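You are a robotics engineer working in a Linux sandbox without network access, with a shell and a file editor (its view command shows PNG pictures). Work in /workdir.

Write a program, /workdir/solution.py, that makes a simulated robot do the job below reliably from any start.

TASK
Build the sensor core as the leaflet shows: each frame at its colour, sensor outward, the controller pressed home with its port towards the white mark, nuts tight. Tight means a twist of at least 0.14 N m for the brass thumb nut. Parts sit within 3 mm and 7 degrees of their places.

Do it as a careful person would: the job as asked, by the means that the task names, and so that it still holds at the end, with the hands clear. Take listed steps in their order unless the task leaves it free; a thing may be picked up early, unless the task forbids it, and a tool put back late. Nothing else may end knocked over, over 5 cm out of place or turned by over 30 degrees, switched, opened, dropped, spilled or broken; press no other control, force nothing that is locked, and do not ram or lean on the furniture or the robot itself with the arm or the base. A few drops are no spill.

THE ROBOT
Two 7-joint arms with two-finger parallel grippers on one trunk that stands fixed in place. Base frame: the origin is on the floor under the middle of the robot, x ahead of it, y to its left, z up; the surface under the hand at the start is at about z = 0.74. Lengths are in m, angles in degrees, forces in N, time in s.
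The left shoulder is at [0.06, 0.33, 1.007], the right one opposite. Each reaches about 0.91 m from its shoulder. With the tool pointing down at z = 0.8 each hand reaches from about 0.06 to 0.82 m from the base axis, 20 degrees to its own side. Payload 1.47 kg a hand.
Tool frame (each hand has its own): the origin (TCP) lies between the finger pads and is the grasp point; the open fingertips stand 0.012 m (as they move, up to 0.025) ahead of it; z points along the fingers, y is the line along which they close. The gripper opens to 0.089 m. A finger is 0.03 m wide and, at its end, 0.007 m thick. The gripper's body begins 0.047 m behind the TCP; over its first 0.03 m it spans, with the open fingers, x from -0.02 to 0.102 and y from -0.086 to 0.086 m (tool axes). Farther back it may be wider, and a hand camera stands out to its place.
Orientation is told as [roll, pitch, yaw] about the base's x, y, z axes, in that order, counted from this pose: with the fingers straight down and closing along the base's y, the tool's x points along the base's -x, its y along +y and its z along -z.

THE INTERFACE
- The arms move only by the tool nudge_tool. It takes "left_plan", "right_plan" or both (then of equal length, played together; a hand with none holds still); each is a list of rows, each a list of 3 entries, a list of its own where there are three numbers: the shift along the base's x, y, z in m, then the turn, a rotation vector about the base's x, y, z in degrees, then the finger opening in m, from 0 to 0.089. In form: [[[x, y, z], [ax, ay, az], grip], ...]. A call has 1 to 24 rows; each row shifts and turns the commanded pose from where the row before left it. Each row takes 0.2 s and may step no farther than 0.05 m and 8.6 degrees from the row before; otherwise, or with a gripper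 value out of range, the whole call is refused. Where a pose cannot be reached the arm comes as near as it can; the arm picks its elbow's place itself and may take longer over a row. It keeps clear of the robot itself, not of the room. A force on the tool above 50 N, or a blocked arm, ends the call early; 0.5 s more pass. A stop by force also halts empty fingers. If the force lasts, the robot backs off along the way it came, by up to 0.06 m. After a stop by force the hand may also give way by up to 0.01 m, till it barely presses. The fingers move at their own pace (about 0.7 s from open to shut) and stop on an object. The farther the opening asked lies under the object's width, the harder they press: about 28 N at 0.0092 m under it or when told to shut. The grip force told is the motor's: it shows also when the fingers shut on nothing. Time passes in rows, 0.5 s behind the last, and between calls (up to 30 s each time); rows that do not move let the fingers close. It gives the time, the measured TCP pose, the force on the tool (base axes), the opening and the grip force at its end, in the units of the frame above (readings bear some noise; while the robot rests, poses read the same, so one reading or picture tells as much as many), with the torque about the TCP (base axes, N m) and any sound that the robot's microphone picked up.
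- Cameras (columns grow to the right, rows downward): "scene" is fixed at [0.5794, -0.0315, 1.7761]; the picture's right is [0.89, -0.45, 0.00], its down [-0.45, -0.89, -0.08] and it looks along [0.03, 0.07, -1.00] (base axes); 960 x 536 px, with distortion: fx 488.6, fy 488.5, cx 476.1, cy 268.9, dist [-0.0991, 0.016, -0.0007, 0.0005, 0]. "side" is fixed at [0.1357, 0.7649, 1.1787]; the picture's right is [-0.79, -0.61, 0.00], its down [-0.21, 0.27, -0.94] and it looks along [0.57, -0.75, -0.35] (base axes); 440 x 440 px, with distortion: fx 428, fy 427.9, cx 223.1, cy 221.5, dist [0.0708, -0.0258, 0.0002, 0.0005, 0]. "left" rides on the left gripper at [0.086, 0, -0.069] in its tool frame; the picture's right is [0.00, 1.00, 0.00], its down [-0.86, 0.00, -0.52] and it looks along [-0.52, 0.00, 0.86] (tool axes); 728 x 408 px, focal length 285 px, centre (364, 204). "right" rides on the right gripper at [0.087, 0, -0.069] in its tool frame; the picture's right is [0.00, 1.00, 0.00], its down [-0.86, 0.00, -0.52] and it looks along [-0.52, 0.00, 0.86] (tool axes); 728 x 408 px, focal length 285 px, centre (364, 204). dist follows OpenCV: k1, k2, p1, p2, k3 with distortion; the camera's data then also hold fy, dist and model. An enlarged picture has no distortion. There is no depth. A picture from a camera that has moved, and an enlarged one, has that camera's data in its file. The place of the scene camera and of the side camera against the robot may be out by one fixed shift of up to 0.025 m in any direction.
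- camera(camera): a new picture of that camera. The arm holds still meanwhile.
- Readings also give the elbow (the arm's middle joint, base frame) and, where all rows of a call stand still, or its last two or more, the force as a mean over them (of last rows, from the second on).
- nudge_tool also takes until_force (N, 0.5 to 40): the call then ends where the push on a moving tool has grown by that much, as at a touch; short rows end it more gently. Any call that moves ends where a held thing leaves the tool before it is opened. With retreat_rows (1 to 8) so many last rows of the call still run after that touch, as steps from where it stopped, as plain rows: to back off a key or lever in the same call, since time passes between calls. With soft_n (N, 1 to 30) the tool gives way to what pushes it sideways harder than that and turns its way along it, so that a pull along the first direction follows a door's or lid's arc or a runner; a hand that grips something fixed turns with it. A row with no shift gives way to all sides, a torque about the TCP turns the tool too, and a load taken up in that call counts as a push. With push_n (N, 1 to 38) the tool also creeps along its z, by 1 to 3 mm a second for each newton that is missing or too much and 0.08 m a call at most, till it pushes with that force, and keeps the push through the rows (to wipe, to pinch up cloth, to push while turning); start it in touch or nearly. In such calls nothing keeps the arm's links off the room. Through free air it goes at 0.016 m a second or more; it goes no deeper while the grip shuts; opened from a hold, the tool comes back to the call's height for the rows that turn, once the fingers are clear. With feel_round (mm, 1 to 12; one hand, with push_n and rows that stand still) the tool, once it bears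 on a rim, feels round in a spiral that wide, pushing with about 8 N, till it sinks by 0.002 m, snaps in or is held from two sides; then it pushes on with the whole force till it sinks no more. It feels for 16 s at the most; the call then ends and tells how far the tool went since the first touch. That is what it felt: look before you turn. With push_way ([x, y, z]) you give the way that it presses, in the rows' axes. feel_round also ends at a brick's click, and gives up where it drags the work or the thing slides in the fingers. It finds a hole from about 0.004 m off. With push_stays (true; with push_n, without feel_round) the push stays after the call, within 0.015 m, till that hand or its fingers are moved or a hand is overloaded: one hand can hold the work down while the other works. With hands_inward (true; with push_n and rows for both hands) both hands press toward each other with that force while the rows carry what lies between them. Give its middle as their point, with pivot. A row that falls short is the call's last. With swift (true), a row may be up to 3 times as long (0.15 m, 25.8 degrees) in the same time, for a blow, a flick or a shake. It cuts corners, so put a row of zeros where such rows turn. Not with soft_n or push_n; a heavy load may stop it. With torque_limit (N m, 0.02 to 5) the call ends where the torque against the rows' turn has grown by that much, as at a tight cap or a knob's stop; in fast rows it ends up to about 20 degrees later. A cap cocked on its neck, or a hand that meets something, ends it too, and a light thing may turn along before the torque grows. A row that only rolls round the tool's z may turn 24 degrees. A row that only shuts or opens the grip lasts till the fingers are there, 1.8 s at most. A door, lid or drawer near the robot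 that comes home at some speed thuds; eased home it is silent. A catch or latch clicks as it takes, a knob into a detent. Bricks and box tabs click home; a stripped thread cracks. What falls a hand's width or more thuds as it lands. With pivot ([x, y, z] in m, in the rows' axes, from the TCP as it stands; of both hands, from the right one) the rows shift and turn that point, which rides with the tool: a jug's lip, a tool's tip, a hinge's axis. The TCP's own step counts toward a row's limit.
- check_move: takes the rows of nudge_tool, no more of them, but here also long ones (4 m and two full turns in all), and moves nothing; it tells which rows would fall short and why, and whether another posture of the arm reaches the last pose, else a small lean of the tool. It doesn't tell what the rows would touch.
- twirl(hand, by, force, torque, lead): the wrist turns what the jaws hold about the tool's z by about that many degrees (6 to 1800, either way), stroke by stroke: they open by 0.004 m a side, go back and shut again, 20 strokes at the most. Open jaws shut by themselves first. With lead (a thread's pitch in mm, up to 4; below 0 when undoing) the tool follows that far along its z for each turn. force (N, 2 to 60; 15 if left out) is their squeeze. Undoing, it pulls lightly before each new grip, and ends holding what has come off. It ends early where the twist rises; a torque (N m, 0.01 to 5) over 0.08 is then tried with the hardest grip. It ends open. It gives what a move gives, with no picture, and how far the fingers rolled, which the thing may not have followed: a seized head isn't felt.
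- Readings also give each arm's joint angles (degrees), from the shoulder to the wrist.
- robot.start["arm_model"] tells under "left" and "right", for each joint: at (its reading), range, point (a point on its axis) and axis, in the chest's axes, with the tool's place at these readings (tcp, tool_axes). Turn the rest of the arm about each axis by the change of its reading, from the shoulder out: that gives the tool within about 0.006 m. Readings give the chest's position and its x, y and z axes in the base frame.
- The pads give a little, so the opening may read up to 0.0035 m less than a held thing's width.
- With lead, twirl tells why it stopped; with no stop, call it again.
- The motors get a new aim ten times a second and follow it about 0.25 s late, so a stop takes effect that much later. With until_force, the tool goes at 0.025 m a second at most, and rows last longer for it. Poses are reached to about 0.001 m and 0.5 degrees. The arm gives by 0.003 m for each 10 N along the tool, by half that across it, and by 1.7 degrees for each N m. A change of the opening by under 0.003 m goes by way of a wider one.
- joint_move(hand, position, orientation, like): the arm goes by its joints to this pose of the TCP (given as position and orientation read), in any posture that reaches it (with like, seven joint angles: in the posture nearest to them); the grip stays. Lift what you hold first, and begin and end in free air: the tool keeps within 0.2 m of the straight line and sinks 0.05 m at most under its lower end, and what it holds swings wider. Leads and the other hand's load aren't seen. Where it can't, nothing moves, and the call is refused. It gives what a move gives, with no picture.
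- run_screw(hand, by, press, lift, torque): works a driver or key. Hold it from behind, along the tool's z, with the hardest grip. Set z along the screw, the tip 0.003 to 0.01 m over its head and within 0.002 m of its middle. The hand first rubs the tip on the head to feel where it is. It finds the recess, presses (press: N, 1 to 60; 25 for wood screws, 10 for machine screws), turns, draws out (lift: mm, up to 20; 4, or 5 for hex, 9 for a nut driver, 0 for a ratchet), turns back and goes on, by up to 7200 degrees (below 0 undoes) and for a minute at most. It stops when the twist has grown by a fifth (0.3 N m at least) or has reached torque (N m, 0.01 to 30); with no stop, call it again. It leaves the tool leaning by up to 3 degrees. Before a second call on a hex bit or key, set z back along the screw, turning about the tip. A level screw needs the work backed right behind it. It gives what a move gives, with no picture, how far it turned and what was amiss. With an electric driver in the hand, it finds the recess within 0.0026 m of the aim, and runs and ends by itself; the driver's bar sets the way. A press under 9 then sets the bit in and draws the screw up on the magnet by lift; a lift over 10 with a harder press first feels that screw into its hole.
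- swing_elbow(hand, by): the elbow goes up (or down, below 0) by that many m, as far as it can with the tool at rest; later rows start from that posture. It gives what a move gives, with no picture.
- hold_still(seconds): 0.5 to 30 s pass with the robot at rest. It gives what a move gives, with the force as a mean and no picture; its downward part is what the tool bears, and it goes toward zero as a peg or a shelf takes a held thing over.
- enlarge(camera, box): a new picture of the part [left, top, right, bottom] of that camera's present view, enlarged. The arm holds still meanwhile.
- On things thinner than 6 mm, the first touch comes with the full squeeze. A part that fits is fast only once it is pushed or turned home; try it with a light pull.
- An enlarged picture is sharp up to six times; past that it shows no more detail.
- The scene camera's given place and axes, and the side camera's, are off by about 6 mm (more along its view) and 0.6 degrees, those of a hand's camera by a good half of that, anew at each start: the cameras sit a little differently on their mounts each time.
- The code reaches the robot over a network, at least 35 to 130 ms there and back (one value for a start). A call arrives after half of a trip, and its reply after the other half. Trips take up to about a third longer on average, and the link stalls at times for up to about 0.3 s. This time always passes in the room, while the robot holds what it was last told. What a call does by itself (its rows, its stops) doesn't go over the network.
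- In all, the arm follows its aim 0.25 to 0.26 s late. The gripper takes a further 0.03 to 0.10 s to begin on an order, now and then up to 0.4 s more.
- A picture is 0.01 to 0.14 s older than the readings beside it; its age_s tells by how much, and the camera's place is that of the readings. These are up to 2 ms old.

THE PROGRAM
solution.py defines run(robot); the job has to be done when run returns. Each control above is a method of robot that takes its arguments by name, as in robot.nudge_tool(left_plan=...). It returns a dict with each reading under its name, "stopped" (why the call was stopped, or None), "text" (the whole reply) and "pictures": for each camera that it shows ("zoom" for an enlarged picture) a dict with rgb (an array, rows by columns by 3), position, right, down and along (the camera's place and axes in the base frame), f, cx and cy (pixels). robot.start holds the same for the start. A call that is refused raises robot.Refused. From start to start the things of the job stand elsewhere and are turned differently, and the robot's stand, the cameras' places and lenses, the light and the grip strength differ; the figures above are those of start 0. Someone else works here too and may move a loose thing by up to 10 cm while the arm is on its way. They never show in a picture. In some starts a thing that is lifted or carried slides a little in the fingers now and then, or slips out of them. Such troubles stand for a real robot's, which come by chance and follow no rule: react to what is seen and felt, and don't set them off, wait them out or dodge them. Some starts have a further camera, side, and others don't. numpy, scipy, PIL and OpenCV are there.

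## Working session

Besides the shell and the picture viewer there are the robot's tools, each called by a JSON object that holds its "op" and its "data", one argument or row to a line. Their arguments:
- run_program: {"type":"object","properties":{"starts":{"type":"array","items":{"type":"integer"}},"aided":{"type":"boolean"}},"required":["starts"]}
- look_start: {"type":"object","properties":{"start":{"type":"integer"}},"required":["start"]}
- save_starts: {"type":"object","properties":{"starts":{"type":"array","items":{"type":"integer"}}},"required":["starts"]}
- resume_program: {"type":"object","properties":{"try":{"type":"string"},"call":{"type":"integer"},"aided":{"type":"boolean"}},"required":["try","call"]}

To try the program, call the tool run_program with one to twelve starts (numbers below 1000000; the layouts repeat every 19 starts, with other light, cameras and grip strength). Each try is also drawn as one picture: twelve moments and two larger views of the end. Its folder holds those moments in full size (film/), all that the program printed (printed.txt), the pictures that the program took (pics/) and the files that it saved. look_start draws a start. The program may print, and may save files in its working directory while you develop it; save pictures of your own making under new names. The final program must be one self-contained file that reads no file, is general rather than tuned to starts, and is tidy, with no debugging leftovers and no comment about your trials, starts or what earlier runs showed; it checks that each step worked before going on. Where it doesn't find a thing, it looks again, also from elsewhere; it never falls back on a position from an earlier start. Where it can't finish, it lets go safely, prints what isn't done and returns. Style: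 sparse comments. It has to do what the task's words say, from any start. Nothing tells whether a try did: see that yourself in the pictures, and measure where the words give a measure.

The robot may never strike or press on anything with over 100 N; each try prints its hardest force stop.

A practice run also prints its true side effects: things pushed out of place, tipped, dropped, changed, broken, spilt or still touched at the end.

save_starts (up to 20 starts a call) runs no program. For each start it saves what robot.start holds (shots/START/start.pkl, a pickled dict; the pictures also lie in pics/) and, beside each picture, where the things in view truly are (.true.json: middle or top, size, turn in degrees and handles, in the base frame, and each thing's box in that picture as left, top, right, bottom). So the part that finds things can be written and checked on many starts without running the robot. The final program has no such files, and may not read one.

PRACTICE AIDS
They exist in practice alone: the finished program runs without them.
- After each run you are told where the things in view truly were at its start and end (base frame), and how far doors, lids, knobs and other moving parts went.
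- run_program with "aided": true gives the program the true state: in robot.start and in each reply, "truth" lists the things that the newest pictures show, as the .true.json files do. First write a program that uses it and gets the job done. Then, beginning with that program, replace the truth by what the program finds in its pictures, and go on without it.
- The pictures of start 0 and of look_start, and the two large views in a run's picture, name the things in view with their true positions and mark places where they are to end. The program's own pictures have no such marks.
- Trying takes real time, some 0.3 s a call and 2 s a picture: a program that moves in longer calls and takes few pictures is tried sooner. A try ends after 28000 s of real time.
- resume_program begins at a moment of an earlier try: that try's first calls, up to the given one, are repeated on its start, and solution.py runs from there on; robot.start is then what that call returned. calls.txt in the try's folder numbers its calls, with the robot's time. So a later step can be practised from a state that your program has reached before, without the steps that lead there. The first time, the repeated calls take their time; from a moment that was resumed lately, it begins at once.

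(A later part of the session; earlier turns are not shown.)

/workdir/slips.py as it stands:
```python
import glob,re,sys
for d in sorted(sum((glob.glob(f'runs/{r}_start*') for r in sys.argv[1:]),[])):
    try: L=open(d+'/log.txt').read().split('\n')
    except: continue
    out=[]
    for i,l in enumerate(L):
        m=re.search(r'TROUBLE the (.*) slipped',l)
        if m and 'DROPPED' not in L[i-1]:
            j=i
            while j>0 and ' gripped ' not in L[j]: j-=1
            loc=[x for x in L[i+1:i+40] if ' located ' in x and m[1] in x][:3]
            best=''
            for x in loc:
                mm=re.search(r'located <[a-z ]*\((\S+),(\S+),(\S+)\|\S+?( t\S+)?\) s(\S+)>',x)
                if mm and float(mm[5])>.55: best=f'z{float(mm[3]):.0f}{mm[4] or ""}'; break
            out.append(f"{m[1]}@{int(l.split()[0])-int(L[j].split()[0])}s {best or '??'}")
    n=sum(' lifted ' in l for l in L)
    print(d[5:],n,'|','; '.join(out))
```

{"op": "run_program", "data": {
  "starts": [0,5,7,11,38,39,43,45,49,50,52,54]
}}

```text
start 0: the program ran to its end; ended at 1432 s after 999 calls; force stops 0; side effects: none; picture: runs/026_start0/film.png
truly, at the start (base frame, m): core base middle [0.623, 0.12, 0.793], turned -177.0 degrees; yellow sensor frame middle [0.586, 0.371, 0.786], turned 11.0 degrees; red sensor frame middle [0.594, 0.328, 0.786], turned 11.0 degrees; green sensor frame middle [0.603, 0.285, 0.786], turned 11.0 degrees; blue sensor frame middle [0.611, 0.241, 0.786], turned 11.0 degrees; black corner post middle [0.661, -0.103, 0.79], turned -90.0 degrees; black corner post middle [0.661, -0.151, 0.79], turned -90.0 degrees; black corner post middle [0.661, -0.199, 0.79], turned -90.0 degrees; black corner post middle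 [0.661, -0.247, 0.79], turned -90.0 degrees; orange battery pack middle [0.654, -0.01, 0.748], turned -163.0 degrees; drive motor middle [0.766, 0.435, 0.753], turned 158.0 degrees; green deck board middle [0.772, -0.171, 0.755], turned -90.0 degrees; top frame middle [0.778, 0.292, 0.755], turned 82.0 degrees; brass thumb nut middle [0.422, -0.032, 0.746], turned 149.0 degrees; brass thumb nut middle [0.469, -0.079, 0.746], turned -30.0 degrees; brass thumb nut middle [0.578, -0.23, 0.75], turned 151.0 degrees
truly, at the end (base frame, m): core base middle [0.51, 0.079, 0.793], turned -177.0 degrees; yellow sensor frame middle [0.462, 0.075, 0.79], turned -87.0 degrees; red sensor frame middle [0.509, 0.128, 0.79], turned -177.0 degrees; green sensor frame middle [0.513, 0.029, 0.79], turned -177.0 degrees; blue sensor frame middle [0.56, 0.081, 0.79], turned -87.0 degrees; black corner post middle [0.466, 0.029, 0.79], turned 93.0 degrees; black corner post middle [0.56, 0.034, 0.79], turned 2.0 degrees; black corner post middle [0.555, 0.128, 0.79], turned 93.0 degrees; black corner post middle [0.461, 0.123, 0.79], turned 95.0 degrees; orange battery pack middle [0.654, -0.01, 0.748], turned -163.0 degrees; drive motor middle [0.766, 0.435, 0.753], turned 158.0 degrees; green deck board middle [0.51, 0.079, 0.785], turned -177.0 degrees; top frame middle [0.778, 0.292, 0.755], turned 82.0 degrees; brass thumb nut middle [0.422, -0.032, 0.746], turned 149.0 degrees; brass thumb nut middle [0.469, -0.079, 0.746], turned -30.0 degrees; brass thumb nut middle [0.578, -0.23, 0.75], turned 151.0 degrees
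Trying again: the post slipped out of the fingers.
Trying again: the blue frame slipped out of the fingers.
Trying again: the left hand did not get there.
Also, the left hand did not get there.
Trying again: the green frame slipped out of the fingers.
Trying again: the red frame slipped out of the fingers.
Trying again: the fingers did not close on the red frame.
Trying again: the red frame slipped out of the fingers.
Trying again: the yellow frame slipped out of the fingers.
The sensor core is built.

start 5: the program ran to its end; ended at 2667 s after 1502 calls; force stops 0; side effects: none; picture: runs/026_start5/film.png
truly, at the start (base frame, m): core base middle [0.408, 0.136, 0.793], turned 65.0 degrees; yellow sensor frame middle [0.451, 0.419, 0.786], turned 21.0 degrees; red sensor frame middle [0.466, 0.378, 0.786], turned 21.0 degrees; green sensor frame middle [0.482, 0.337, 0.786], turned 21.0 degrees; blue sensor frame middle [0.497, 0.296, 0.786], turned 21.0 degrees; black corner post middle [0.527, -0.068, 0.79], turned -96.0 degrees; black corner post middle [0.522, -0.116, 0.79], turned -96.0 degrees; black corner post middle [0.517, -0.164, 0.79], turned -96.0 degrees; black corner post middle [0.511, -0.211, 0.79], turned -96.0 degrees; orange battery pack middle [0.698, -0.026, 0.748], turned 131.0 degrees; drive motor middle [0.737, 0.21, 0.753], turned 159.0 degrees; green deck board middle [0.681, -0.143, 0.755], turned -115.0 degrees; top frame middle [0.669, 0.361, 0.755], turned 7.0 degrees; brass thumb nut middle [0.707, 0.149, 0.746], turned -18.0 degrees; brass thumb nut middle [0.539, 0.002, 0.746], turned -46.0 degrees; brass thumb nut middle [0.462, -0.084, 0.754], turned -53.0 degrees
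truly, at the end (base frame, m): core base middle [0.413, 0.139, 0.793], turned 38.0 degrees; yellow sensor frame middle [0.451, 0.419, 0.786], turned 21.0 degrees; red sensor frame middle [0.466, 0.378, 0.786], turned 21.0 degrees; green sensor frame middle [0.482, 0.337, 0.786], turned 21.0 degrees; blue sensor frame middle [0.497, 0.296, 0.786], turned 21.0 degrees; black corner post middle [0.527, -0.068, 0.79], turned -96.0 degrees; black corner post middle [0.522, -0.116, 0.79], turned -96.0 degrees; black corner post middle [0.517, -0.164, 0.79], turned -96.0 degrees; black corner post middle [0.511, -0.211, 0.79], turned -96.0 degrees; orange battery pack middle [0.425, 0.124, 0.756], turned 37.0 degrees; drive motor middle [0.22, 0.393, 0.753], turned -147.0 degrees; green deck board middle [0.413, 0.139, 0.785], turned 37.0 degrees; top frame middle [0.669, 0.361, 0.755], turned 7.0 degrees; brass thumb nut middle [0.702, 0.146, 0.746], turned -19.0 degrees; brass thumb nut middle [0.539, 0.002, 0.746], turned -46.0 degrees; brass thumb nut middle [0.461, -0.086, 0.754], turned -55.0 degrees
Trying again: the battery slipped out of the fingers.
Trying again: the battery slipped out of the fingers.
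Trying again: the battery slipped out of the fingers.
Trying again: the battery slipped out of the fingers.
Trying again: the battery slipped out of the fingers.
Trying again: the motor slipped out of the fingers.
Trying again: the motor cannot be gripped where it lies.
Trying again: the motor slipped out of the fingers.
Trying again: the motor cannot be gripped where it lies.
Trying again: the motor cannot be gripped where it lies.
Trying again: the motor cannot be gripped where it lies.
Trying again: the motor cannot be gripped where it lies.
Trying again: the motor slipped out of the fingers.
Trying again: the motor is nowhere to be seen.
Trying again: the deck slipped out of the fingers.
Trying again: the deck slipped out of the fingers.
Trying again: the deck slipped out of the fingers.
Trying again: the controller slipped out of the fingers.
Trying again: the controller slipped out of the fingers.
Trying again: the fingers met something beside the controller.
Trying again: the fingers met something beside the controller.
Trying again: the controller slipped out of the fingers.
Trying again: the fingers did not close on the controller.
The sensor core is built.

start 7: the program ran to its end; ended at 5690 s after 2550 calls; force stops 0; side effects: none; picture: runs/026_start7/film.png
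truly, at the start (base frame, m): core base middle [0.686, 0.015, 0.793], turned -106.0 degrees; yellow sensor frame middle [0.554, 0.268, 0.786], turned 2.0 degrees; red sensor frame middle [0.555, 0.224, 0.786], turned 2.0 degrees; green sensor frame middle [0.556, 0.18, 0.786], turned 2.0 degrees; blue sensor frame middle [0.558, 0.136, 0.786], turned 2.0 degrees; black corner post middle [0.661, -0.203, 0.79], turned -90.0 degrees; black corner post middle [0.661, -0.251, 0.79], turned -90.0 degrees; black corner post middle [0.661, -0.299, 0.79], turned -90.0 degrees; black corner post middle [0.661, -0.347, 0.79], turned -90.0 degrees; orange battery pack middle [0.596, -0.46, 0.748], turned -93.0 degrees; drive motor middle [0.757, -0.17, 0.753], turned 83.0 degrees; green deck board middle [0.817, -0.283, 0.755], turned -68.0 degrees; top frame middle [0.735, 0.246, 0.755], turned -115.0 degrees; brass thumb nut middle [0.565, -0.114, 0.746], turned 7.0 degrees; brass thumb nut middle [0.479, -0.125, 0.746], turned 173.0 degrees; brass thumb nut middle [0.589, -0.258, 0.754], turned -109.0 degrees
truly, at the end (base frame, m): core base middle [0.571, 0.001, 0.793], turned -108.0 degrees; yellow sensor frame middle [0.556, -0.045, 0.79], turned -18.0 degrees; red sensor frame middle [0.524, 0.016, 0.79], turned -109.0 degrees; green sensor frame middle [0.619, -0.014, 0.79], turned 71.0 degrees; blue sensor frame middle [0.587, 0.048, 0.79], turned 162.0 degrees; black corner post middle [0.601, -0.058, 0.79], turned -110.0 degrees; black corner post middle [0.631, 0.031, 0.79], turned 71.0 degrees; black corner post middle [0.542, 0.06, 0.79], turned -107.0 degrees; black corner post middle [0.512, -0.029, 0.79], turned -18.0 degrees; orange battery pack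 middle [0.596, -0.46, 0.748], turned -93.0 degrees; drive motor middle [0.757, -0.17, 0.753], turned 83.0 degrees; green deck board middle [0.571, 0.001, 0.785], turned -108.0 degrees; top frame middle [0.658, 0.159, 0.755], turned 75.0 degrees; brass thumb nut middle [0.596, -0.035, 0.754], turned -112.0 degrees; brass thumb nut middle [0.615, 0.015, 0.759], turned -97.0 degrees; brass thumb nut middle [0.601, -0.058, 0.838], turned 134.0 degrees
Trying again: the fingers did not close on the controller.
Trying again: the top frame slipped out of the fingers.
Trying again: the top frame is nowhere to be seen.
Trying again: the top frame is nowhere to be seen.
Trying again: the top frame is nowhere to be seen.
Trying again: the top frame is nowhere to be seen.
Trying again: the top frame is nowhere to be seen.
Trying again: the top frame is nowhere to be seen.
Trying again: the top frame is nowhere to be seen.
Trying again: the top frame is nowhere to be seen.
Trying again: the top frame is nowhere to be seen.
Trying again: the nut slipped out of the fingers.
Trying again: the nut slipped out of the fingers.
Trying again: the nut is not in its place.
Trying again: the nut slipped out of the fingers.
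Trying again: the nut is caught on its rod.
Also, the nut is caught on its rod.
Trying again: the nut cannot be gripped where it lies.
Trying again: the nut cannot be gripped where it lies.
Trying again: the nut slipped out of the fingers.
Trying again: the nut is caught on its rod.
Also, the nut is caught on its rod.
Trying again: the nut cannot be gripped where it lies.
Trying again: the nut is not in its place.
Trying again: the nut is not in its place.
The sensor core is built.

start 11: the program ran to its end; ended at 962 s after 749 calls; force stops 0; side effects: none; picture: runs/026_start11/film.png
truly, at the start (base frame, m): core base middle [0.424, 0.057, 0.793], turned -80.0 degrees; yellow sensor frame middle [0.521, 0.362, 0.786], turned -11.0 degrees; red sensor frame middle [0.513, 0.318, 0.786], turned -11.0 degrees; green sensor frame middle [0.504, 0.275, 0.786], turned -11.0 degrees; blue sensor frame middle [0.496, 0.232, 0.786], turned -11.0 degrees; black corner post middle [0.534, -0.149, 0.79], turned -111.0 degrees; black corner post middle [0.517, -0.194, 0.79], turned -111.0 degrees; black corner post middle [0.5, -0.238, 0.79], turned -111.0 degrees; black corner post middle [0.483, -0.283, 0.79], turned -111.0 degrees; orange battery pack middle [0.742, -0.209, 0.748], turned -101.0 degrees; drive motor middle [0.604, -0.026, 0.753], turned -169.0 degrees; green deck board middle [0.616, -0.24, 0.755], turned -109.0 degrees; top frame middle [0.694, 0.213, 0.755], turned 100.0 degrees; brass thumb nut middle [0.595, -0.122, 0.746], turned 178.0 degrees; brass thumb nut middle [0.471, -0.157, 0.754], turned -7.0 degrees; brass thumb nut middle [0.452, -0.22, 0.754], turned -111.0 degrees
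truly, at the end (base frame, m): core base middle [0.427, 0.058, 0.793], turned -81.0 degrees; yellow sensor frame middle [0.521, 0.362, 0.786], turned -11.0 degrees; red sensor frame middle [0.513, 0.318, 0.786], turned -11.0 degrees; green sensor frame middle [0.504, 0.275, 0.786], turned -11.0 degrees; blue sensor frame middle [0.496, 0.232, 0.786], turned -11.0 degrees; black corner post middle [0.48, 0.019, 0.79], turned -171.0 degrees; black corner post middle [0.465, 0.112, 0.79], turned -80.0 degrees; black corner post middle [0.373, 0.097, 0.79], turned 10.0 degrees; black corner post middle [0.388, 0.004, 0.79], turned -81.0 degrees; orange battery pack middle [0.409, 0.055, 0.756], turned -81.0 degrees; drive motor middle [0.446, 0.061, 0.761], turned -80.0 degrees; green deck board middle [0.427, 0.058, 0.785], turned -81.0 degrees; top frame middle [0.694, 0.213, 0.755], turned 100.0 degrees; brass thumb nut middle [0.595, -0.122, 0.746], turned 178.0 degrees; brass thumb nut middle [0.471, -0.157, 0.754], turned -7.0 degrees; brass thumb nut middle [0.451, -0.22, 0.754], turned -111.0 degrees
Trying again: the post slipped out of the fingers.
Trying again: the post slipped out of the fingers.
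Trying again: the post slipped out of the fingers.
Trying again: the post slipped out of the fingers.
Trying again: the post slipped out of the fingers.
Trying again: the post slipped out of the fingers.
The sensor core is built.

start 38: the program ran to its end; ended at 2423 s after 1296 calls; force stops 0; side effects: none; picture: runs/026_start38/film.png
truly, at the start (base frame, m): core base middle [0.623, 0.12, 0.793], turned -177.0 degrees; yellow sensor frame middle [0.586, 0.371, 0.786], turned 11.0 degrees; red sensor frame middle [0.594, 0.328, 0.786], turned 11.0 degrees; green sensor frame middle [0.603, 0.284, 0.786], turned 11.0 degrees; blue sensor frame middle [0.611, 0.241, 0.786], turned 11.0 degrees; black corner post middle [0.661, -0.103, 0.79], turned -90.0 degrees; black corner post middle [0.661, -0.151, 0.79], turned -90.0 degrees; black corner post middle [0.661, -0.199, 0.79], turned -90.0 degrees; black corner post middle [0.661, -0.247, 0.79], turned -90.0 degrees; orange battery pack middle [0.654, -0.01, 0.748], turned -163.0 degrees; drive motor middle [0.766, 0.434, 0.753], turned 158.0 degrees; green deck board middle [0.772, -0.171, 0.755], turned -90.0 degrees; top frame middle [0.778, 0.292, 0.755], turned 82.0 degrees; brass thumb nut middle [0.422, -0.033, 0.746], turned 149.0 degrees; brass thumb nut middle [0.469, -0.079, 0.746], turned -30.0 degrees; brass thumb nut middle [0.578, -0.23, 0.75], turned 151.0 degrees
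truly, at the end (base frame, m): core base middle [0.511, 0.078, 0.793], turned -177.0 degrees; yellow sensor frame middle [0.462, 0.075, 0.79], turned -87.0 degrees; red sensor frame middle [0.509, 0.127, 0.79], turned -178.0 degrees; green sensor frame middle [0.513, 0.028, 0.79], turned 3.0 degrees; blue sensor frame middle [0.56, 0.08, 0.79], turned 92.0 degrees; black corner post middle [0.466, 0.029, 0.79], turned -88.0 degrees; black corner post middle [0.56, 0.033, 0.79], turned -177.0 degrees; black corner post middle [0.556, 0.127, 0.79], turned -86.0 degrees; black corner post middle [0.462, 0.122, 0.79], turned -88.0 degrees; orange battery pack middle [0.51, 0.096, 0.756], turned -177.0 degrees; drive motor middle [0.512, 0.058, 0.761], turned 3.0 degrees; green deck board middle [0.511, 0.077, 0.785], turned -177.0 degrees; top frame middle [0.511, 0.078, 0.847], turned 93.0 degrees; brass thumb nut middle [0.56, 0.033, 0.841], turned -12.0 degrees; brass thumb nut middle [0.466, 0.029, 0.841], turned -150.0 degrees; brass thumb nut middle [0.462, 0.122, 0.841], turned 109.0 degrees
Trying again: the fingers did not close on the battery.
Trying again: the nut slipped out of the fingers.
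The sensor core is built.

start 39: the program ran to its end; ended at 2083 s after 1183 calls; force stops 0; side effects: none; picture: runs/026_start39/film.png
truly, at the start (base frame, m): core base middle [0.59, -0.11, 0.793], turned -79.0 degrees; yellow sensor frame middle [0.422, 0.211, 0.786], turned 26.0 degrees; red sensor frame middle [0.442, 0.172, 0.786], turned 26.0 degrees; green sensor frame middle [0.461, 0.132, 0.786], turned 26.0 degrees; blue sensor frame middle [0.481, 0.093, 0.786], turned 26.0 degrees; black corner post middle [0.46, -0.167, 0.79], turned -98.0 degrees; black corner post middle [0.453, -0.215, 0.79], turned -98.0 degrees; black corner post middle [0.447, -0.262, 0.79], turned -98.0 degrees; black corner post middle [0.44, -0.31, 0.79], turned -98.0 degrees; orange battery pack middle [0.422, -0.02, 0.748], turned 81.0 degrees; drive motor middle [0.618, 0.012, 0.753], turned -180.0 degrees; green deck board middle [0.704, -0.345, 0.755], turned -94.0 degrees; top frame middle [0.62, 0.199, 0.755], turned 85.0 degrees; brass thumb nut middle [0.408, -0.16, 0.754], turned -98.0 degrees; brass thumb nut middle [0.611, -0.218, 0.746], turned -55.0 degrees; brass thumb nut middle [0.395, -0.255, 0.754], turned -98.0 degrees
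truly, at the end (base frame, m): core base middle [0.532, -0.062, 0.793], turned -125.0 degrees; yellow sensor frame middle [0.503, -0.102, 0.79], turned -35.0 degrees; red sensor frame middle [0.492, -0.034, 0.79], turned -125.0 degrees; green sensor frame middle [0.572, -0.09, 0.79], turned 55.0 degrees; blue sensor frame middle [0.56, -0.021, 0.79], turned 145.0 degrees; black corner post middle [0.543, -0.127, 0.79], turned -125.0 degrees; black corner post middle [0.597, -0.05, 0.79], turned -127.0 degrees; black corner post middle [0.521, 0.004, 0.79], turned -123.0 degrees; black corner post middle [0.467, -0.073, 0.79], turned -128.0 degrees; orange battery pack middle [0.517, -0.051, 0.756], turned -125.0 degrees; drive motor middle [0.547, -0.073, 0.761], turned 54.0 degrees; green deck board middle [0.532, -0.062, 0.785], turned -125.0 degrees; top frame middle [0.532, -0.062, 0.847], turned 55.0 degrees; brass thumb nut middle [0.466, -0.073, 0.841], turned 47.0 degrees; brass thumb nut middle [0.598, -0.05, 0.841], turned -62.0 degrees; brass thumb nut middle [0.521, 0.004, 0.841], turned 48.0 degrees
The sensor core is built.

start 43: the program ran to its end; ended at 2090 s after 1170 calls; force stops 0; side effects: none; picture: runs/026_start43/film.png
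truly, at the start (base frame, m): core base middle [0.408, 0.136, 0.793], turned 65.0 degrees; yellow sensor frame middle [0.451, 0.419, 0.786], turned 21.0 degrees; red sensor frame middle [0.466, 0.378, 0.786], turned 21.0 degrees; green sensor frame middle [0.482, 0.337, 0.786], turned 21.0 degrees; blue sensor frame middle [0.497, 0.296, 0.786], turned 21.0 degrees; black corner post middle [0.527, -0.068, 0.79], turned -96.0 degrees; black corner post middle [0.522, -0.116, 0.79], turned -96.0 degrees; black corner post middle [0.517, -0.164, 0.79], turned -96.0 degrees; black corner post middle [0.511, -0.211, 0.79], turned -96.0 degrees; orange battery pack middle [0.698, -0.026, 0.748], turned 131.0 degrees; drive motor middle [0.737, 0.21, 0.753], turned 159.0 degrees; green deck board middle [0.681, -0.143, 0.755], turned -115.0 degrees; top frame middle [0.669, 0.361, 0.755], turned 7.0 degrees; brass thumb nut middle [0.707, 0.149, 0.746], turned -18.0 degrees; brass thumb nut middle [0.539, 0.002, 0.746], turned -46.0 degrees; brass thumb nut middle [0.462, -0.084, 0.754], turned -53.0 degrees
truly, at the end (base frame, m): core base middle [0.411, 0.139, 0.793], turned 34.0 degrees; yellow sensor frame middle [0.451, 0.166, 0.79], turned 124.0 degrees; red sensor frame middle [0.438, 0.098, 0.79], turned 34.0 degrees; green sensor frame middle [0.383, 0.18, 0.79], turned -146.0 degrees; blue sensor frame middle [0.37, 0.111, 0.79], turned -56.0 degrees; black corner post middle [0.423, 0.204, 0.79], turned 33.0 degrees; black corner post middle [0.346, 0.151, 0.79], turned -146.0 degrees; black corner post middle [0.398, 0.074, 0.79], turned -145.0 degrees; black corner post middle [0.475, 0.127, 0.79], turned -140.0 degrees; orange battery pack middle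 [0.422, 0.123, 0.756], turned 34.0 degrees; drive motor middle [0.4, 0.154, 0.761], turned -146.0 degrees; green deck board middle [0.41, 0.139, 0.785], turned 34.0 degrees; top frame middle [0.411, 0.139, 0.847], turned -146.0 degrees; brass thumb nut middle [0.476, 0.127, 0.841], turned -74.0 degrees; brass thumb nut middle [0.423, 0.204, 0.841], turned 93.0 degrees; brass thumb nut middle [0.398, 0.074, 0.841], turned -91.0 degrees
The sensor core is built.

start 45: the program ran to its end; ended at 2098 s after 1184 calls; force stops 0; side effects: none; picture: runs/026_start45/film.png
truly, at the start (base frame, m): core base middle [0.686, 0.015, 0.793], turned -106.0 degrees; yellow sensor frame middle [0.554, 0.268, 0.786], turned 2.0 degrees; red sensor frame middle [0.555, 0.224, 0.786], turned 2.0 degrees; green sensor frame middle [0.556, 0.18, 0.786], turned 2.0 degrees; blue sensor frame middle [0.558, 0.136, 0.786], turned 2.0 degrees; black corner post middle [0.661, -0.203, 0.79], turned -90.0 degrees; black corner post middle [0.661, -0.251, 0.79], turned -90.0 degrees; black corner post middle [0.661, -0.299, 0.79], turned -90.0 degrees; black corner post middle [0.661, -0.347, 0.79], turned -90.0 degrees; orange battery pack middle [0.596, -0.46, 0.748], turned -93.0 degrees; drive motor middle [0.757, -0.17, 0.753], turned 83.0 degrees; green deck board middle [0.817, -0.283, 0.755], turned -68.0 degrees; top frame middle [0.735, 0.246, 0.755], turned -115.0 degrees; brass thumb nut middle [0.565, -0.114, 0.746], turned 7.0 degrees; brass thumb nut middle [0.479, -0.125, 0.746], turned 173.0 degrees; brass thumb nut middle [0.589, -0.258, 0.754], turned -109.0 degrees
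truly, at the end (base frame, m): core base middle [0.57, -0.002, 0.793], turned -106.0 degrees; yellow sensor frame middle [0.556, -0.049, 0.79], turned -16.0 degrees; red sensor frame middle [0.523, 0.012, 0.79], turned -106.0 degrees; green sensor frame middle [0.617, -0.015, 0.79], turned 73.0 degrees; blue sensor frame middle [0.585, 0.045, 0.79], turned 163.0 degrees; black corner post middle [0.602, -0.06, 0.79], turned -101.0 degrees; black corner post middle [0.629, 0.03, 0.79], turned -105.0 degrees; black corner post middle [0.538, 0.056, 0.79], turned -106.0 degrees; black corner post middle [0.512, -0.034, 0.79], turned -109.0 degrees; orange battery pack middle [0.553, 0.003, 0.756], turned -106.0 degrees; drive motor middle [0.589, -0.007, 0.761], turned 74.0 degrees; green deck board middle [0.57, -0.002, 0.785], turned -106.0 degrees; top frame middle [0.571, -0.002, 0.847], turned 74.0 degrees; brass thumb nut middle [0.538, 0.056, 0.841], turned 142.0 degrees; brass thumb nut middle [0.512, -0.034, 0.841], turned -127.0 degrees; brass thumb nut middle [0.628, 0.03, 0.841], turned -128.0 degrees
Trying again: the nut slipped out of the fingers.
The sensor core is built.

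start 49: the program ran to its end; ended at 2187 s after 1305 calls; force stops 0; side effects: none; picture: runs/026_start49/film.png
truly, at the start (base frame, m): core base middle [0.424, 0.057, 0.793], turned -80.0 degrees; yellow sensor frame middle [0.521, 0.362, 0.786], turned -11.0 degrees; red sensor frame middle [0.513, 0.318, 0.786], turned -11.0 degrees; green sensor frame middle [0.504, 0.275, 0.786], turned -11.0 degrees; blue sensor frame middle [0.496, 0.232, 0.786], turned -11.0 degrees; black corner post middle [0.534, -0.149, 0.79], turned -111.0 degrees; black corner post middle [0.517, -0.194, 0.79], turned -111.0 degrees; black corner post middle [0.5, -0.238, 0.79], turned -111.0 degrees; black corner post middle [0.483, -0.283, 0.79], turned -111.0 degrees; orange battery pack middle [0.742, -0.209, 0.748], turned -101.0 degrees; drive motor middle [0.604, -0.026, 0.753], turned -169.0 degrees; green deck board middle [0.616, -0.24, 0.755], turned -109.0 degrees; top frame middle [0.694, 0.213, 0.755], turned 100.0 degrees; brass thumb nut middle [0.595, -0.122, 0.746], turned 178.0 degrees; brass thumb nut middle [0.471, -0.157, 0.754], turned -7.0 degrees; brass thumb nut middle [0.452, -0.22, 0.754], turned -111.0 degrees
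truly, at the end (base frame, m): core base middle [0.425, 0.056, 0.793], turned -79.0 degrees; yellow sensor frame middle [0.435, 0.008, 0.79], turned 11.0 degrees; red sensor frame middle [0.377, 0.047, 0.79], turned -78.0 degrees; green sensor frame middle [0.474, 0.066, 0.79], turned 101.0 degrees; blue sensor frame middle [0.416, 0.104, 0.79], turned -169.0 degrees; black corner post middle [0.48, 0.019, 0.79], turned -169.0 degrees; black corner post middle [0.462, 0.112, 0.79], turned -79.0 degrees; black corner post middle [0.37, 0.093, 0.79], turned -172.0 degrees; black corner post middle [0.388, 0.001, 0.79], turned -82.0 degrees; orange battery pack middle [0.407, 0.052, 0.756], turned -79.0 degrees; drive motor middle [0.444, 0.06, 0.761], turned -80.0 degrees; green deck board middle [0.425, 0.056, 0.785], turned -79.0 degrees; top frame middle [0.426, 0.056, 0.847], turned -169.0 degrees; brass thumb nut middle [0.462, 0.111, 0.841], turned 167.0 degrees; brass thumb nut middle [0.37, 0.094, 0.841], turned -25.0 degrees; brass thumb nut middle [0.388, 0.001, 0.841], turned -124.0 degrees
Trying again: the fingers did not close on the battery.
Trying again: the red frame slipped out of the fingers.
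Trying again: the nut slipped out of the fingers.
Trying again: the nut slipped out of the fingers.
Trying again: the nut slipped out of the fingers.
Trying again: the nut slipped out of the fingers.
The sensor core is built.

start 50: the program ran to its end; ended at 2144 s after 1193 calls; force stops 0; side effects: none; picture: runs/026_start50/film.png
truly, at the start (base frame, m): core base middle [0.602, 0.02, 0.793], turned -87.0 degrees; yellow sensor frame middle [0.488, 0.343, 0.786], turned 21.0 degrees; red sensor frame middle [0.504, 0.302, 0.786], turned 21.0 degrees; green sensor frame middle [0.52, 0.261, 0.786], turned 21.0 degrees; blue sensor frame middle [0.536, 0.22, 0.786], turned 21.0 degrees; black corner post middle [0.611, -0.153, 0.79], turned -90.0 degrees; black corner post middle [0.611, -0.201, 0.79], turned -90.0 degrees; black corner post middle [0.611, -0.249, 0.79], turned -90.0 degrees; black corner post middle [0.611, -0.297, 0.79], turned -90.0 degrees; orange battery pack middle [0.466, -0.025, 0.748], turned 172.0 degrees; drive motor middle [0.707, -0.136, 0.753], turned -64.0 degrees; green deck board middle [0.761, -0.231, 0.755], turned -101.0 degrees; top frame middle [0.718, 0.252, 0.755], turned -110.0 degrees; brass thumb nut middle [0.376, -0.091, 0.746], turned 37.0 degrees; brass thumb nut middle [0.529, -0.241, 0.75], turned -128.0 degrees; brass thumb nut middle [0.499, -0.16, 0.746], turned 59.0 degrees
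truly, at the end (base frame, m): core base middle [0.5, 0.081, 0.793], turned -104.0 degrees; yellow sensor frame middle [0.488, 0.033, 0.79], turned -14.0 degrees; red sensor frame middle [0.453, 0.092, 0.79], turned -104.0 degrees; green sensor frame middle [0.548, 0.068, 0.79], turned 76.0 degrees; blue sensor frame middle [0.513, 0.128, 0.79], turned 166.0 degrees; black corner post middle [0.535, 0.023, 0.79], turned -104.0 degrees; black corner post middle [0.557, 0.115, 0.79], turned -102.0 degrees; black corner post middle [0.466, 0.137, 0.79], turned -103.0 degrees; black corner post middle [0.443, 0.046, 0.79], turned 74.0 degrees; orange battery pack middle [0.482, 0.085, 0.756], turned -104.0 degrees; drive motor middle [0.519, 0.075, 0.761], turned -104.0 degrees; green deck board middle [0.501, 0.081, 0.785], turned -104.0 degrees; top frame middle [0.5, 0.081, 0.847], turned -14.0 degrees; brass thumb nut middle [0.557, 0.115, 0.841], turned 41.0 degrees; brass thumb nut middle [0.443, 0.046, 0.841], turned 13.0 degrees; brass thumb nut middle [0.534, 0.024, 0.841], turned 63.0 degrees
The sensor core is built.

start 52: the program ran to its end; ended at 2114 s after 1179 calls; force stops 0; side effects: none; picture: runs/026_start52/film.png
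truly, at the start (base frame, m): core base middle [0.5, 0.157, 0.793], turned 50.0 degrees; yellow sensor frame middle [0.594, 0.417, 0.786], turned -32.0 degrees; red sensor frame middle [0.57, 0.38, 0.786], turned -32.0 degrees; green sensor frame middle [0.547, 0.342, 0.786], turned -32.0 degrees; blue sensor frame middle [0.524, 0.305, 0.786], turned -32.0 degrees; black corner post middle [0.617, -0.056, 0.79], turned -81.0 degrees; black corner post middle [0.624, -0.104, 0.79], turned -81.0 degrees; black corner post middle [0.631, -0.151, 0.79], turned -81.0 degrees; black corner post middle [0.638, -0.199, 0.79], turned -81.0 degrees; orange battery pack middle [0.676, 0.092, 0.748], turned 6.0 degrees; drive motor middle [0.753, 0.31, 0.753], turned 165.0 degrees; green deck board middle [0.765, -0.132, 0.755], turned -103.0 degrees; top frame middle [0.741, 0.412, 0.755], turned -89.0 degrees; brass thumb nut middle [0.462, -0.011, 0.746], turned -91.0 degrees; brass thumb nut middle [0.59, -0.139, 0.754], turned 163.0 degrees; brass thumb nut middle [0.434, -0.067, 0.746], turned 88.0 degrees
truly, at the end (base frame, m): core base middle [0.48, 0.13, 0.793], turned 50.0 degrees; yellow sensor frame middle [0.511, 0.168, 0.79], turned 140.0 degrees; red sensor frame middle [0.517, 0.098, 0.79], turned 49.0 degrees; green sensor frame middle [0.442, 0.162, 0.79], turned -130.0 degrees; blue sensor frame middle [0.447, 0.092, 0.79], turned -40.0 degrees; black corner post middle [0.474, 0.196, 0.79], turned 49.0 degrees; black corner post middle [0.413, 0.124, 0.79], turned 49.0 degrees; black corner post middle [0.485, 0.064, 0.79], turned 51.0 degrees; black corner post middle [0.546, 0.135, 0.79], turned 50.0 degrees; orange battery pack middle [0.493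, 0.118, 0.756], turned 50.0 degrees; drive motor middle [0.465, 0.142, 0.761], turned -130.0 degrees; green deck board middle [0.479, 0.13, 0.785], turned 50.0 degrees; top frame middle [0.479, 0.13, 0.847], turned -130.0 degrees; brass thumb nut middle [0.485, 0.064, 0.841], turned -162.0 degrees; brass thumb nut middle [0.413, 0.124, 0.841], turned 133.0 degrees; brass thumb nut middle [0.546, 0.135, 0.841], turned 62.0 degrees
The sensor core is built.

start 54: the program ran to its end; ended at 2006 s after 1108 calls; force stops 0; side effects: none; picture: runs/026_start54/film.png
truly, at the start (base frame, m): core base middle [0.499, -0.086, 0.793], turned 43.0 degrees; yellow sensor frame middle [0.46, 0.21, 0.786], turned 31.0 degrees; red sensor frame middle [0.483, 0.172, 0.786], turned 31.0 degrees; green sensor frame middle [0.506, 0.135, 0.786], turned 31.0 degrees; blue sensor frame middle [0.529, 0.097, 0.786], turned 31.0 degrees; black corner post middle [0.487, -0.254, 0.79], turned -90.0 degrees; black corner post middle [0.488, -0.302, 0.79], turned -90.0 degrees; black corner post middle [0.488, -0.35, 0.79], turned -90.0 degrees; black corner post middle [0.488, -0.398, 0.79], turned -90.0 degrees; orange battery pack middle [0.637, -0.012, 0.748], turned 172.0 degrees; drive motor middle [0.678, -0.163, 0.753], turned 142.0 degrees; green deck board middle [0.685, -0.309, 0.755], turned -96.0 degrees; top frame middle [0.693, 0.239, 0.755], turned 177.0 degrees; brass thumb nut middle [0.58, -0.287, 0.746], turned -108.0 degrees; brass thumb nut middle [0.436, -0.303, 0.754], turned -90.0 degrees; brass thumb nut middle [0.591, -0.337, 0.746], turned 36.0 degrees
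truly, at the end (base frame, m): core base middle [0.497, -0.086, 0.793], turned 41.0 degrees; yellow sensor frame middle [0.534, -0.053, 0.79], turned 132.0 degrees; red sensor frame middle [0.529, -0.122, 0.79], turned 42.0 degrees; green sensor frame middle [0.464, -0.049, 0.79], turned -139.0 degrees; blue sensor frame middle [0.46, -0.119, 0.79], turned -49.0 degrees; black corner post middle [0.501, -0.02, 0.79], turned 40.0 degrees; black corner post middle [0.43, -0.082, 0.79], turned -48.0 degrees; black corner post middle [0.492, -0.153, 0.79], turned 41.0 degrees; black corner post middle [0.563, -0.09, 0.79], turned -50.0 degrees; orange battery pack middle [0.509, -0.1, 0.756], turned 41.0 degrees; drive motor middle [0.484, -0.072, 0.761], turned 41.0 degrees; green deck board middle [0.497, -0.086, 0.785], turned 41.0 degrees; top frame middle [0.496, -0.086, 0.847], turned 132.0 degrees; brass thumb nut middle [0.501, -0.02, 0.841], turned -30.0 degrees; brass thumb nut middle [0.563, -0.09, 0.841], turned -153.0 degrees; brass thumb nut middle [0.43, -0.082, 0.841], turned -166.0 degrees
The sensor core is built.
```

```bash
cd /workdir && python3 slips.py 026 | cut -c1-250; for s in 38 39 43 45 49 50 52 54; do echo -n "$s "; grep "====" runs/026_start$s/log.txt | tail -1 | cut -c1-50; done; grep -v "^\S* #\S*   \(feel\|slide\|peck\|plug\|bear\|nut\)" runs/026_start7/log.txt | grep -A28 "==== step top" | cut -c1-220
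```

```text
026_start0 20 | post@5s z748 t0.1; red frame@5s z745 t5.4
026_start11 16 | 
026_start38 24 | nut@6s z754 t178.2
026_start39 18 | 
026_start43 18 | 
026_start45 20 | nut@2s z748 t1.3
026_start49 23 | red frame@2s z786 t91.8; nut@6s z740 t2.9; nut@4s z748 t1.1; nut@2s z748 t2.0; nut@2s z748 t0.9
026_start5 25 | battery@7s z756 t177.1; battery@16s z739 t2.7; motor@4s z744 t83.2; controller@9s z753 t173.6
026_start50 20 | 
026_start52 19 | 
026_start54 17 | 
026_start7 21 | nut@5s z753 t179.4
38 2100 #1180 [real 1291 cpu 92] ==== step nut
39 1811 #1092 [real 1207 cpu 41] ==== step nut
43 1824 #1077 [real 1246 cpu 90] ==== step nut
45 1840 #1094 [real 1202 cpu 44] ==== step nut
49 1826 #1113 [real 1252 cpu 63] ==== step nut
50 1838 #1076 [real 1194 cpu 44] ==== step nut
52 1843 #1084 [real 1210 cpu 44] ==== step nut
54 1745 #1017 [real 1159 cpu 39] ==== step nut
873 #684 [real 497 cpu 29] ==== step top frame
887 #695   snap k075_wide
895 #698 located <top frame (734.8,246.1,740.8|65.4 t0.2) s0.74> 0.8 from [<top frame (735.1,246.4,740.0|65.4) s0.74>] was <top frame (732.9,244.1,740.0|66.3) s0.69>
895 #698   snap k076_close
895 #698   off [164.1 247.4 -90.9] 0 -8.39
895 #698 grasp left 15 0 w22 (734.8,246.1,775.8|-69.6 t180.0)
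902 #702 before pick 0.787 [-0.12 -0.15 -0.00]
902 #702   snap k077_pick
909 #705 at grasp [-0.00 -0.00 -0.00] [-0.13 0.06 -0.06] [-0.20 0.30 0.20]
910 #706 gripped 21.8 [0.20 0.30 -0.20]
912 #707 lifted 21.8 [0.30 -0.10 -0.50]
915 #710 SOUND stopped in row 1 (left hand): the held thing left the tool; the commanded pose is now the measured one [stopped text time chest position chest axes stopped in row 1 (left hand) pictures]
916 #710 stop left stopped in row 1 (left hand): the held thing left the tool; the commanded pose is now the measured one [-0.20 0.10 0.30]
918 #712 DROPPED [near 0.02] 0
918 #712 TROUBLE the top frame slipped out of the fingers
923 #721 trace [660.0 156.0 750.0] 0.427
928 #724   snap k079_wide
928 #724 trace [575.0 54.0 750.0] 0.15
936 #727   snap k080_wide
950 #730 located <top frame (594.3,28.1,818.1|45.1 t72.8) s0.23> 0.13 from [<top frame (618.9,31.9,793.5|43.1 t70.0) s0.39>] was <top frame (575.0,54.0,750.0|0.0) s1.00>
950 #730   snap k081_close
958 #733 located <top frame (555.1,73.5,734.4|80.7 t56.8) s0.28> 0.25 from [<top frame (542.3,64.2,764.0|101.9 t25.0) s0.27>] was <top frame (575.0,54.0,750.0|0.0) s1.00>
958 #733   snap k082_close
964 #736 located <top frame (536.0,-19.0,883.2|-91.7 t85.1) s0.22> 0.21 from [<top frame (541.3,8.8,858.6|-115.0 t50.0) s0.25>] was <top frame (575.0,54.0,750.0|0.0) s1.00>
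964 #736   snap k083_close
964 #736 trace [706.0 31.0 750.0] 0.0514
973 #739   snap k084_wide
983 #742 located <top frame (635.7,78.7,816.4|-175.6 t71.1) s0.39> 0.25 from [<top frame (645.5,82.8,793.5|179.7 t70.0) s0.28>] was <top frame (706.0,31.0,750.0|0.0) s1.00>
983 #742   snap k085_close
```

```bash
cd /workdir && cat > ims.py <<'E'
import cv2, numpy as np, sys, glob
def L(p,h):
    im=cv2.imread(p); return cv2.resize(im,(int(im.shape[1]*h/im.shape[0]),h),interpolation=cv2.INTER_AREA)
h=int(sys.argv[1]); ims=[L(sorted(glob.glob('runs/'+p+'*.jpg'))[0],h) for p in sys.argv[2:]]
W=1300; rows=[[]]
for im in ims:
    if sum(i.shape[1] for i in rows[-1])+im.shape[1]>W: rows.append([])
    rows[-1].append(im)
rows=[np.hstack(r) for r in rows if r]; W=max(r.shape[1] for r in rows)
cv2.imwrite('v/a.jpg',np.vstack([np.pad(r,((0,0),(0,W-r.shape[1]),(0,0))) for r in rows]))
E
cat > lg <<'E'
#!/bin/bash
grep -v "^\S* #\S*   \(feel\|slide\|peck\|plug\|bear\|nut\)\|SOUND stopped" runs/$1/log.txt
E
chmod +x lg; ./lg 026_start5 | sed -n '/==== step motor/,/==== step deck/p' | grep "DROPPED\|TROUBLE\|located\|^\S* \S* grasp \|drag\|GAVE\|snap.*close\|trace\|tumbl" | cut -c1-130 | head -75; python3 ims.py 360 026_start7/k079 026_start7/k080
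```

```text
575 #349 located <motor (738.0,209.8,739.8|159.3 t0.6) s0.73> 0.83 from [<motor (737.8,209.9,740.0|159.4) s0.67>] was <motor (742.
575 #349   snap k042_close
575 #349 grasp left 9 0 w34.8 (737.9,209.9,771.3|-110.7 t180.0)
604 #367 DROPPED [near 0.03] 0
604 #367 TROUBLE the motor slipped out of the fingers
610 #376 trace [413.0 -57.0 750.0] 0.715
619 #382 tumbling <motor (408.9,-52.5,756.3|122.0 t110.9) s0.61> 0.48
619 #382 located <motor (408.6,-52.5,756.3|-96.5 t111.9) s0.61> 0.46 from [<motor (409.9,-37.3,757.4|101.8 t90.0) s0.52> <motor (4
619 #382   snap k046_close
619 #382 trace [462.0 -92.0 750.0] 0.496
645 #388 tumbling <motor (406.2,-51.7,761.2|161.2 t105.6) s0.52> 0.36
645 #388 located <motor (408.8,-52.0,758.5|106.7 t115.0) s0.55> 0.39 from [<motor (412.3,-57.5,757.4|16.6 t90.0) s0.34> <motor (42
645 #388   snap k048_close
645 #388 trace [428.0 -14.0 750.0] 0.0621
668 #394 tumbling <motor (410.0,-51.7,757.7|114.0 t117.8) s0.61> 0.5
668 #394 located <motor (408.9,-51.8,758.0|-15.6 t113.0) s0.62> 0.53 from [<motor (409.0,-51.1,757.4|-164.3 t90.0) s0.55> <motor (
668 #394   snap k050_close
695 #401 tumbling <motor (628.8,124.5,749.9|128.6 t83.0) s0.65> 0.56
695 #401 located <motor (628.8,124.5,749.9|128.6 t83.0) s0.65> 0.56 from [<motor (625.9,124.9,757.4|133.1 t90.0) s0.50> <motor (62
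695 #401   snap k052_close
710 #404 tumbling <motor (499.3,320.8,747.8|8.2 t76.3) s0.31> 0.27
710 #404 located <motor (497.7,288.5,785.4|55.1 t69.2) s0.30> 0.28 from [<motor (495.9,317.3,757.4|8.3 t90.0) s0.41>] was <motor (
710 #404   snap k053_close
710 #404 TROUBLE the motor cannot be gripped where it lies
734 #413 trace [413.0 -57.0 750.0] 0.717
744 #420 tumbling <motor (427.0,-46.5,756.2|107.4 t90.3) s0.52> 0.47
744 #420 located <motor (426.9,-46.9,755.3|-83.3 t88.4) s0.54> 0.49 from [<motor (424.9,-44.5,757.4|-55.8 t90.0) s0.47> <motor (42
744 #420   snap k056_close
744 #420 trace [462.0 -92.0 750.0] 0.497
769 #426 tumbling <motor (418.1,-41.6,759.0|-1.9 t133.4) s0.54> 0.33
769 #426 located <motor (426.9,-46.4,755.9|106.3 t88.1) s0.66> 0.55 from [<motor (423.7,-47.6,757.4|2.8 t90.0) s0.31> <motor (422.
769 #426   snap k058_close
769 #426 trace [428.0 -14.0 750.0] 0.0622
794 #432 tumbling <motor (427.1,-46.5,755.7|110.5 t88.8) s0.57> 0.51
794 #432 located <motor (427.1,-46.5,755.7|110.5 t88.8) s0.57> 0.51 from [<motor (428.2,-45.9,757.4|-177.3 t90.0) s0.53> <motor (4
794 #432   snap k060_close
820 #438 tumbling <motor (426.9,-46.2,756.5|-71.4 t89.5) s0.51> 0.47
820 #438 located <motor (426.9,-46.3,756.5|106.8 t89.3) s0.51> 0.48 from [<motor (409.1,-53.2,756.3|-96.7 t111.9) s0.66> <motor (4
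820 #438   snap k062_close
839 #441 tumbling <motor (524.2,-166.5,768.8|99.1 t179.8) s0.39> 0.3
839 #441 located <motor (518.6,-141.9,779.7|-15.4 t84.6) s0.35> 0.24 from [<motor (521.2,-156.1,767.6|99.0 t180.0) s0.47>] was <mo
839 #441   snap k063_close
858 #444 located <motor (513.6,-76.6,778.9|128.1 t87.1) s0.20> 0.25 from [<motor (521.0,-86.5,757.4|127.4 t90.0) s0.34>] was <moto
858 #444   snap k064_close
858 #444 grasp left 173 21.7 w34.8 (405.7,-49.6,772.8|-162.4 t165.7)
914 #474 trace [379.0 -45.0 750.0] 0.871
925 #481 located <motor (379.0,-39.0,738.7|-169.7 t1.4) s0.63> 0.68 from [<motor (379.7,-39.5,740.0|-169.9) s0.63> <motor (396.1,-
925 #481   snap k068_close
925 #481 grasp left 1 0 w34.8 (379.1,-39.3,770.2|100.3 t180.0)
964 #499 DROPPED [near 0] 0.0001
964 #499 TROUBLE the motor slipped out of the fingers
969 #508 trace [462.0 -92.0 750.0] 0.497
974 #512 trace [417.0 132.0 750.0] 0.311
985 #520 tumbling <motor (436.1,156.7,762.5|48.2 t172.5) s0.37> 0.37
985 #520 located <motor (436.1,156.7,762.5|48.2 t172.5) s0.37> 0.37 from [<motor (437.2,157.5,767.6|45.0 t180.0) s0.40> <motor (43
985 #520   snap k073_close
1001 #523 located <motor (421.8,121.1,817.1|-144.0 t91.3) s0.21> 0.29 from [<motor (420.9,134.2,790.0|36.9) s0.28> <motor (431.1,1
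1001 #523   snap k074_close
1004 #526 located <motor (406.4,99.7,757.8|-143.3 t90.6) s0.28> 0.53 from [<motor (404.3,98.1,757.4|-142.8 t90.0) s0.28>] was <mot
1004 #526   snap k075_close
1004 #526 trace [405.0 88.0 750.0] 0.156
1013 #532 located <motor (367.9,108.5,772.3|92.6 t79.3) s0.20> 0.34 from [<motor (366.5,103.3,782.4|137.6 t90.0) s0.41> <motor (37
1013 #532   snap k077_close
1022 #538 located <motor (486.2,100.8,781.7|-145.7 t89.7) s0.27> 0.35 from [<motor (502.4,109.7,757.4|-149.7 t90.0) s0.27>] was <m
1022 #538   snap k079_close
1037 #551 located <motor (514.2,-228.7,779.2|-144.7 t90.2) s0.38> 0.36 from [<motor (506.0,-234.4,757.4|-144.7 t90.0) s0.66> <moto
1037 #551   snap k082_close
1040 #554 located <motor (502.9,-181.9,739.6|5.7 t89.5) s0.38> 0.68 from [<motor (509.6,-181.6,757.4|92.6 t90.0) s0.58> <motor (51
1040 #554   snap k083_close
1059 #563 located <motor (480.8,-212.5,778.5|150.1 t89.1) s0.25> 0.26 from [<motor (469.4,-205.8,757.4|149.9 t90.0) s0.71> <motor 
1059 #563   snap k085_close
1062 #566 located <motor (466.9,-121.5,746.9|160.4 t143.2) s0.31> 0.39 from [<motor (476.3,-131.7,767.6|144.3 t180.0) s0.56> <moto
1062 #566   snap k086_close
1066 #569 located <motor (514.9,-212.7,723.5|163.8 t23.5) s0.47> 0.43 from [<motor (498.3,-220.9,757.4|141.5 t90.0) s0.36> <motor 
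1066 #569   snap k087_close
```

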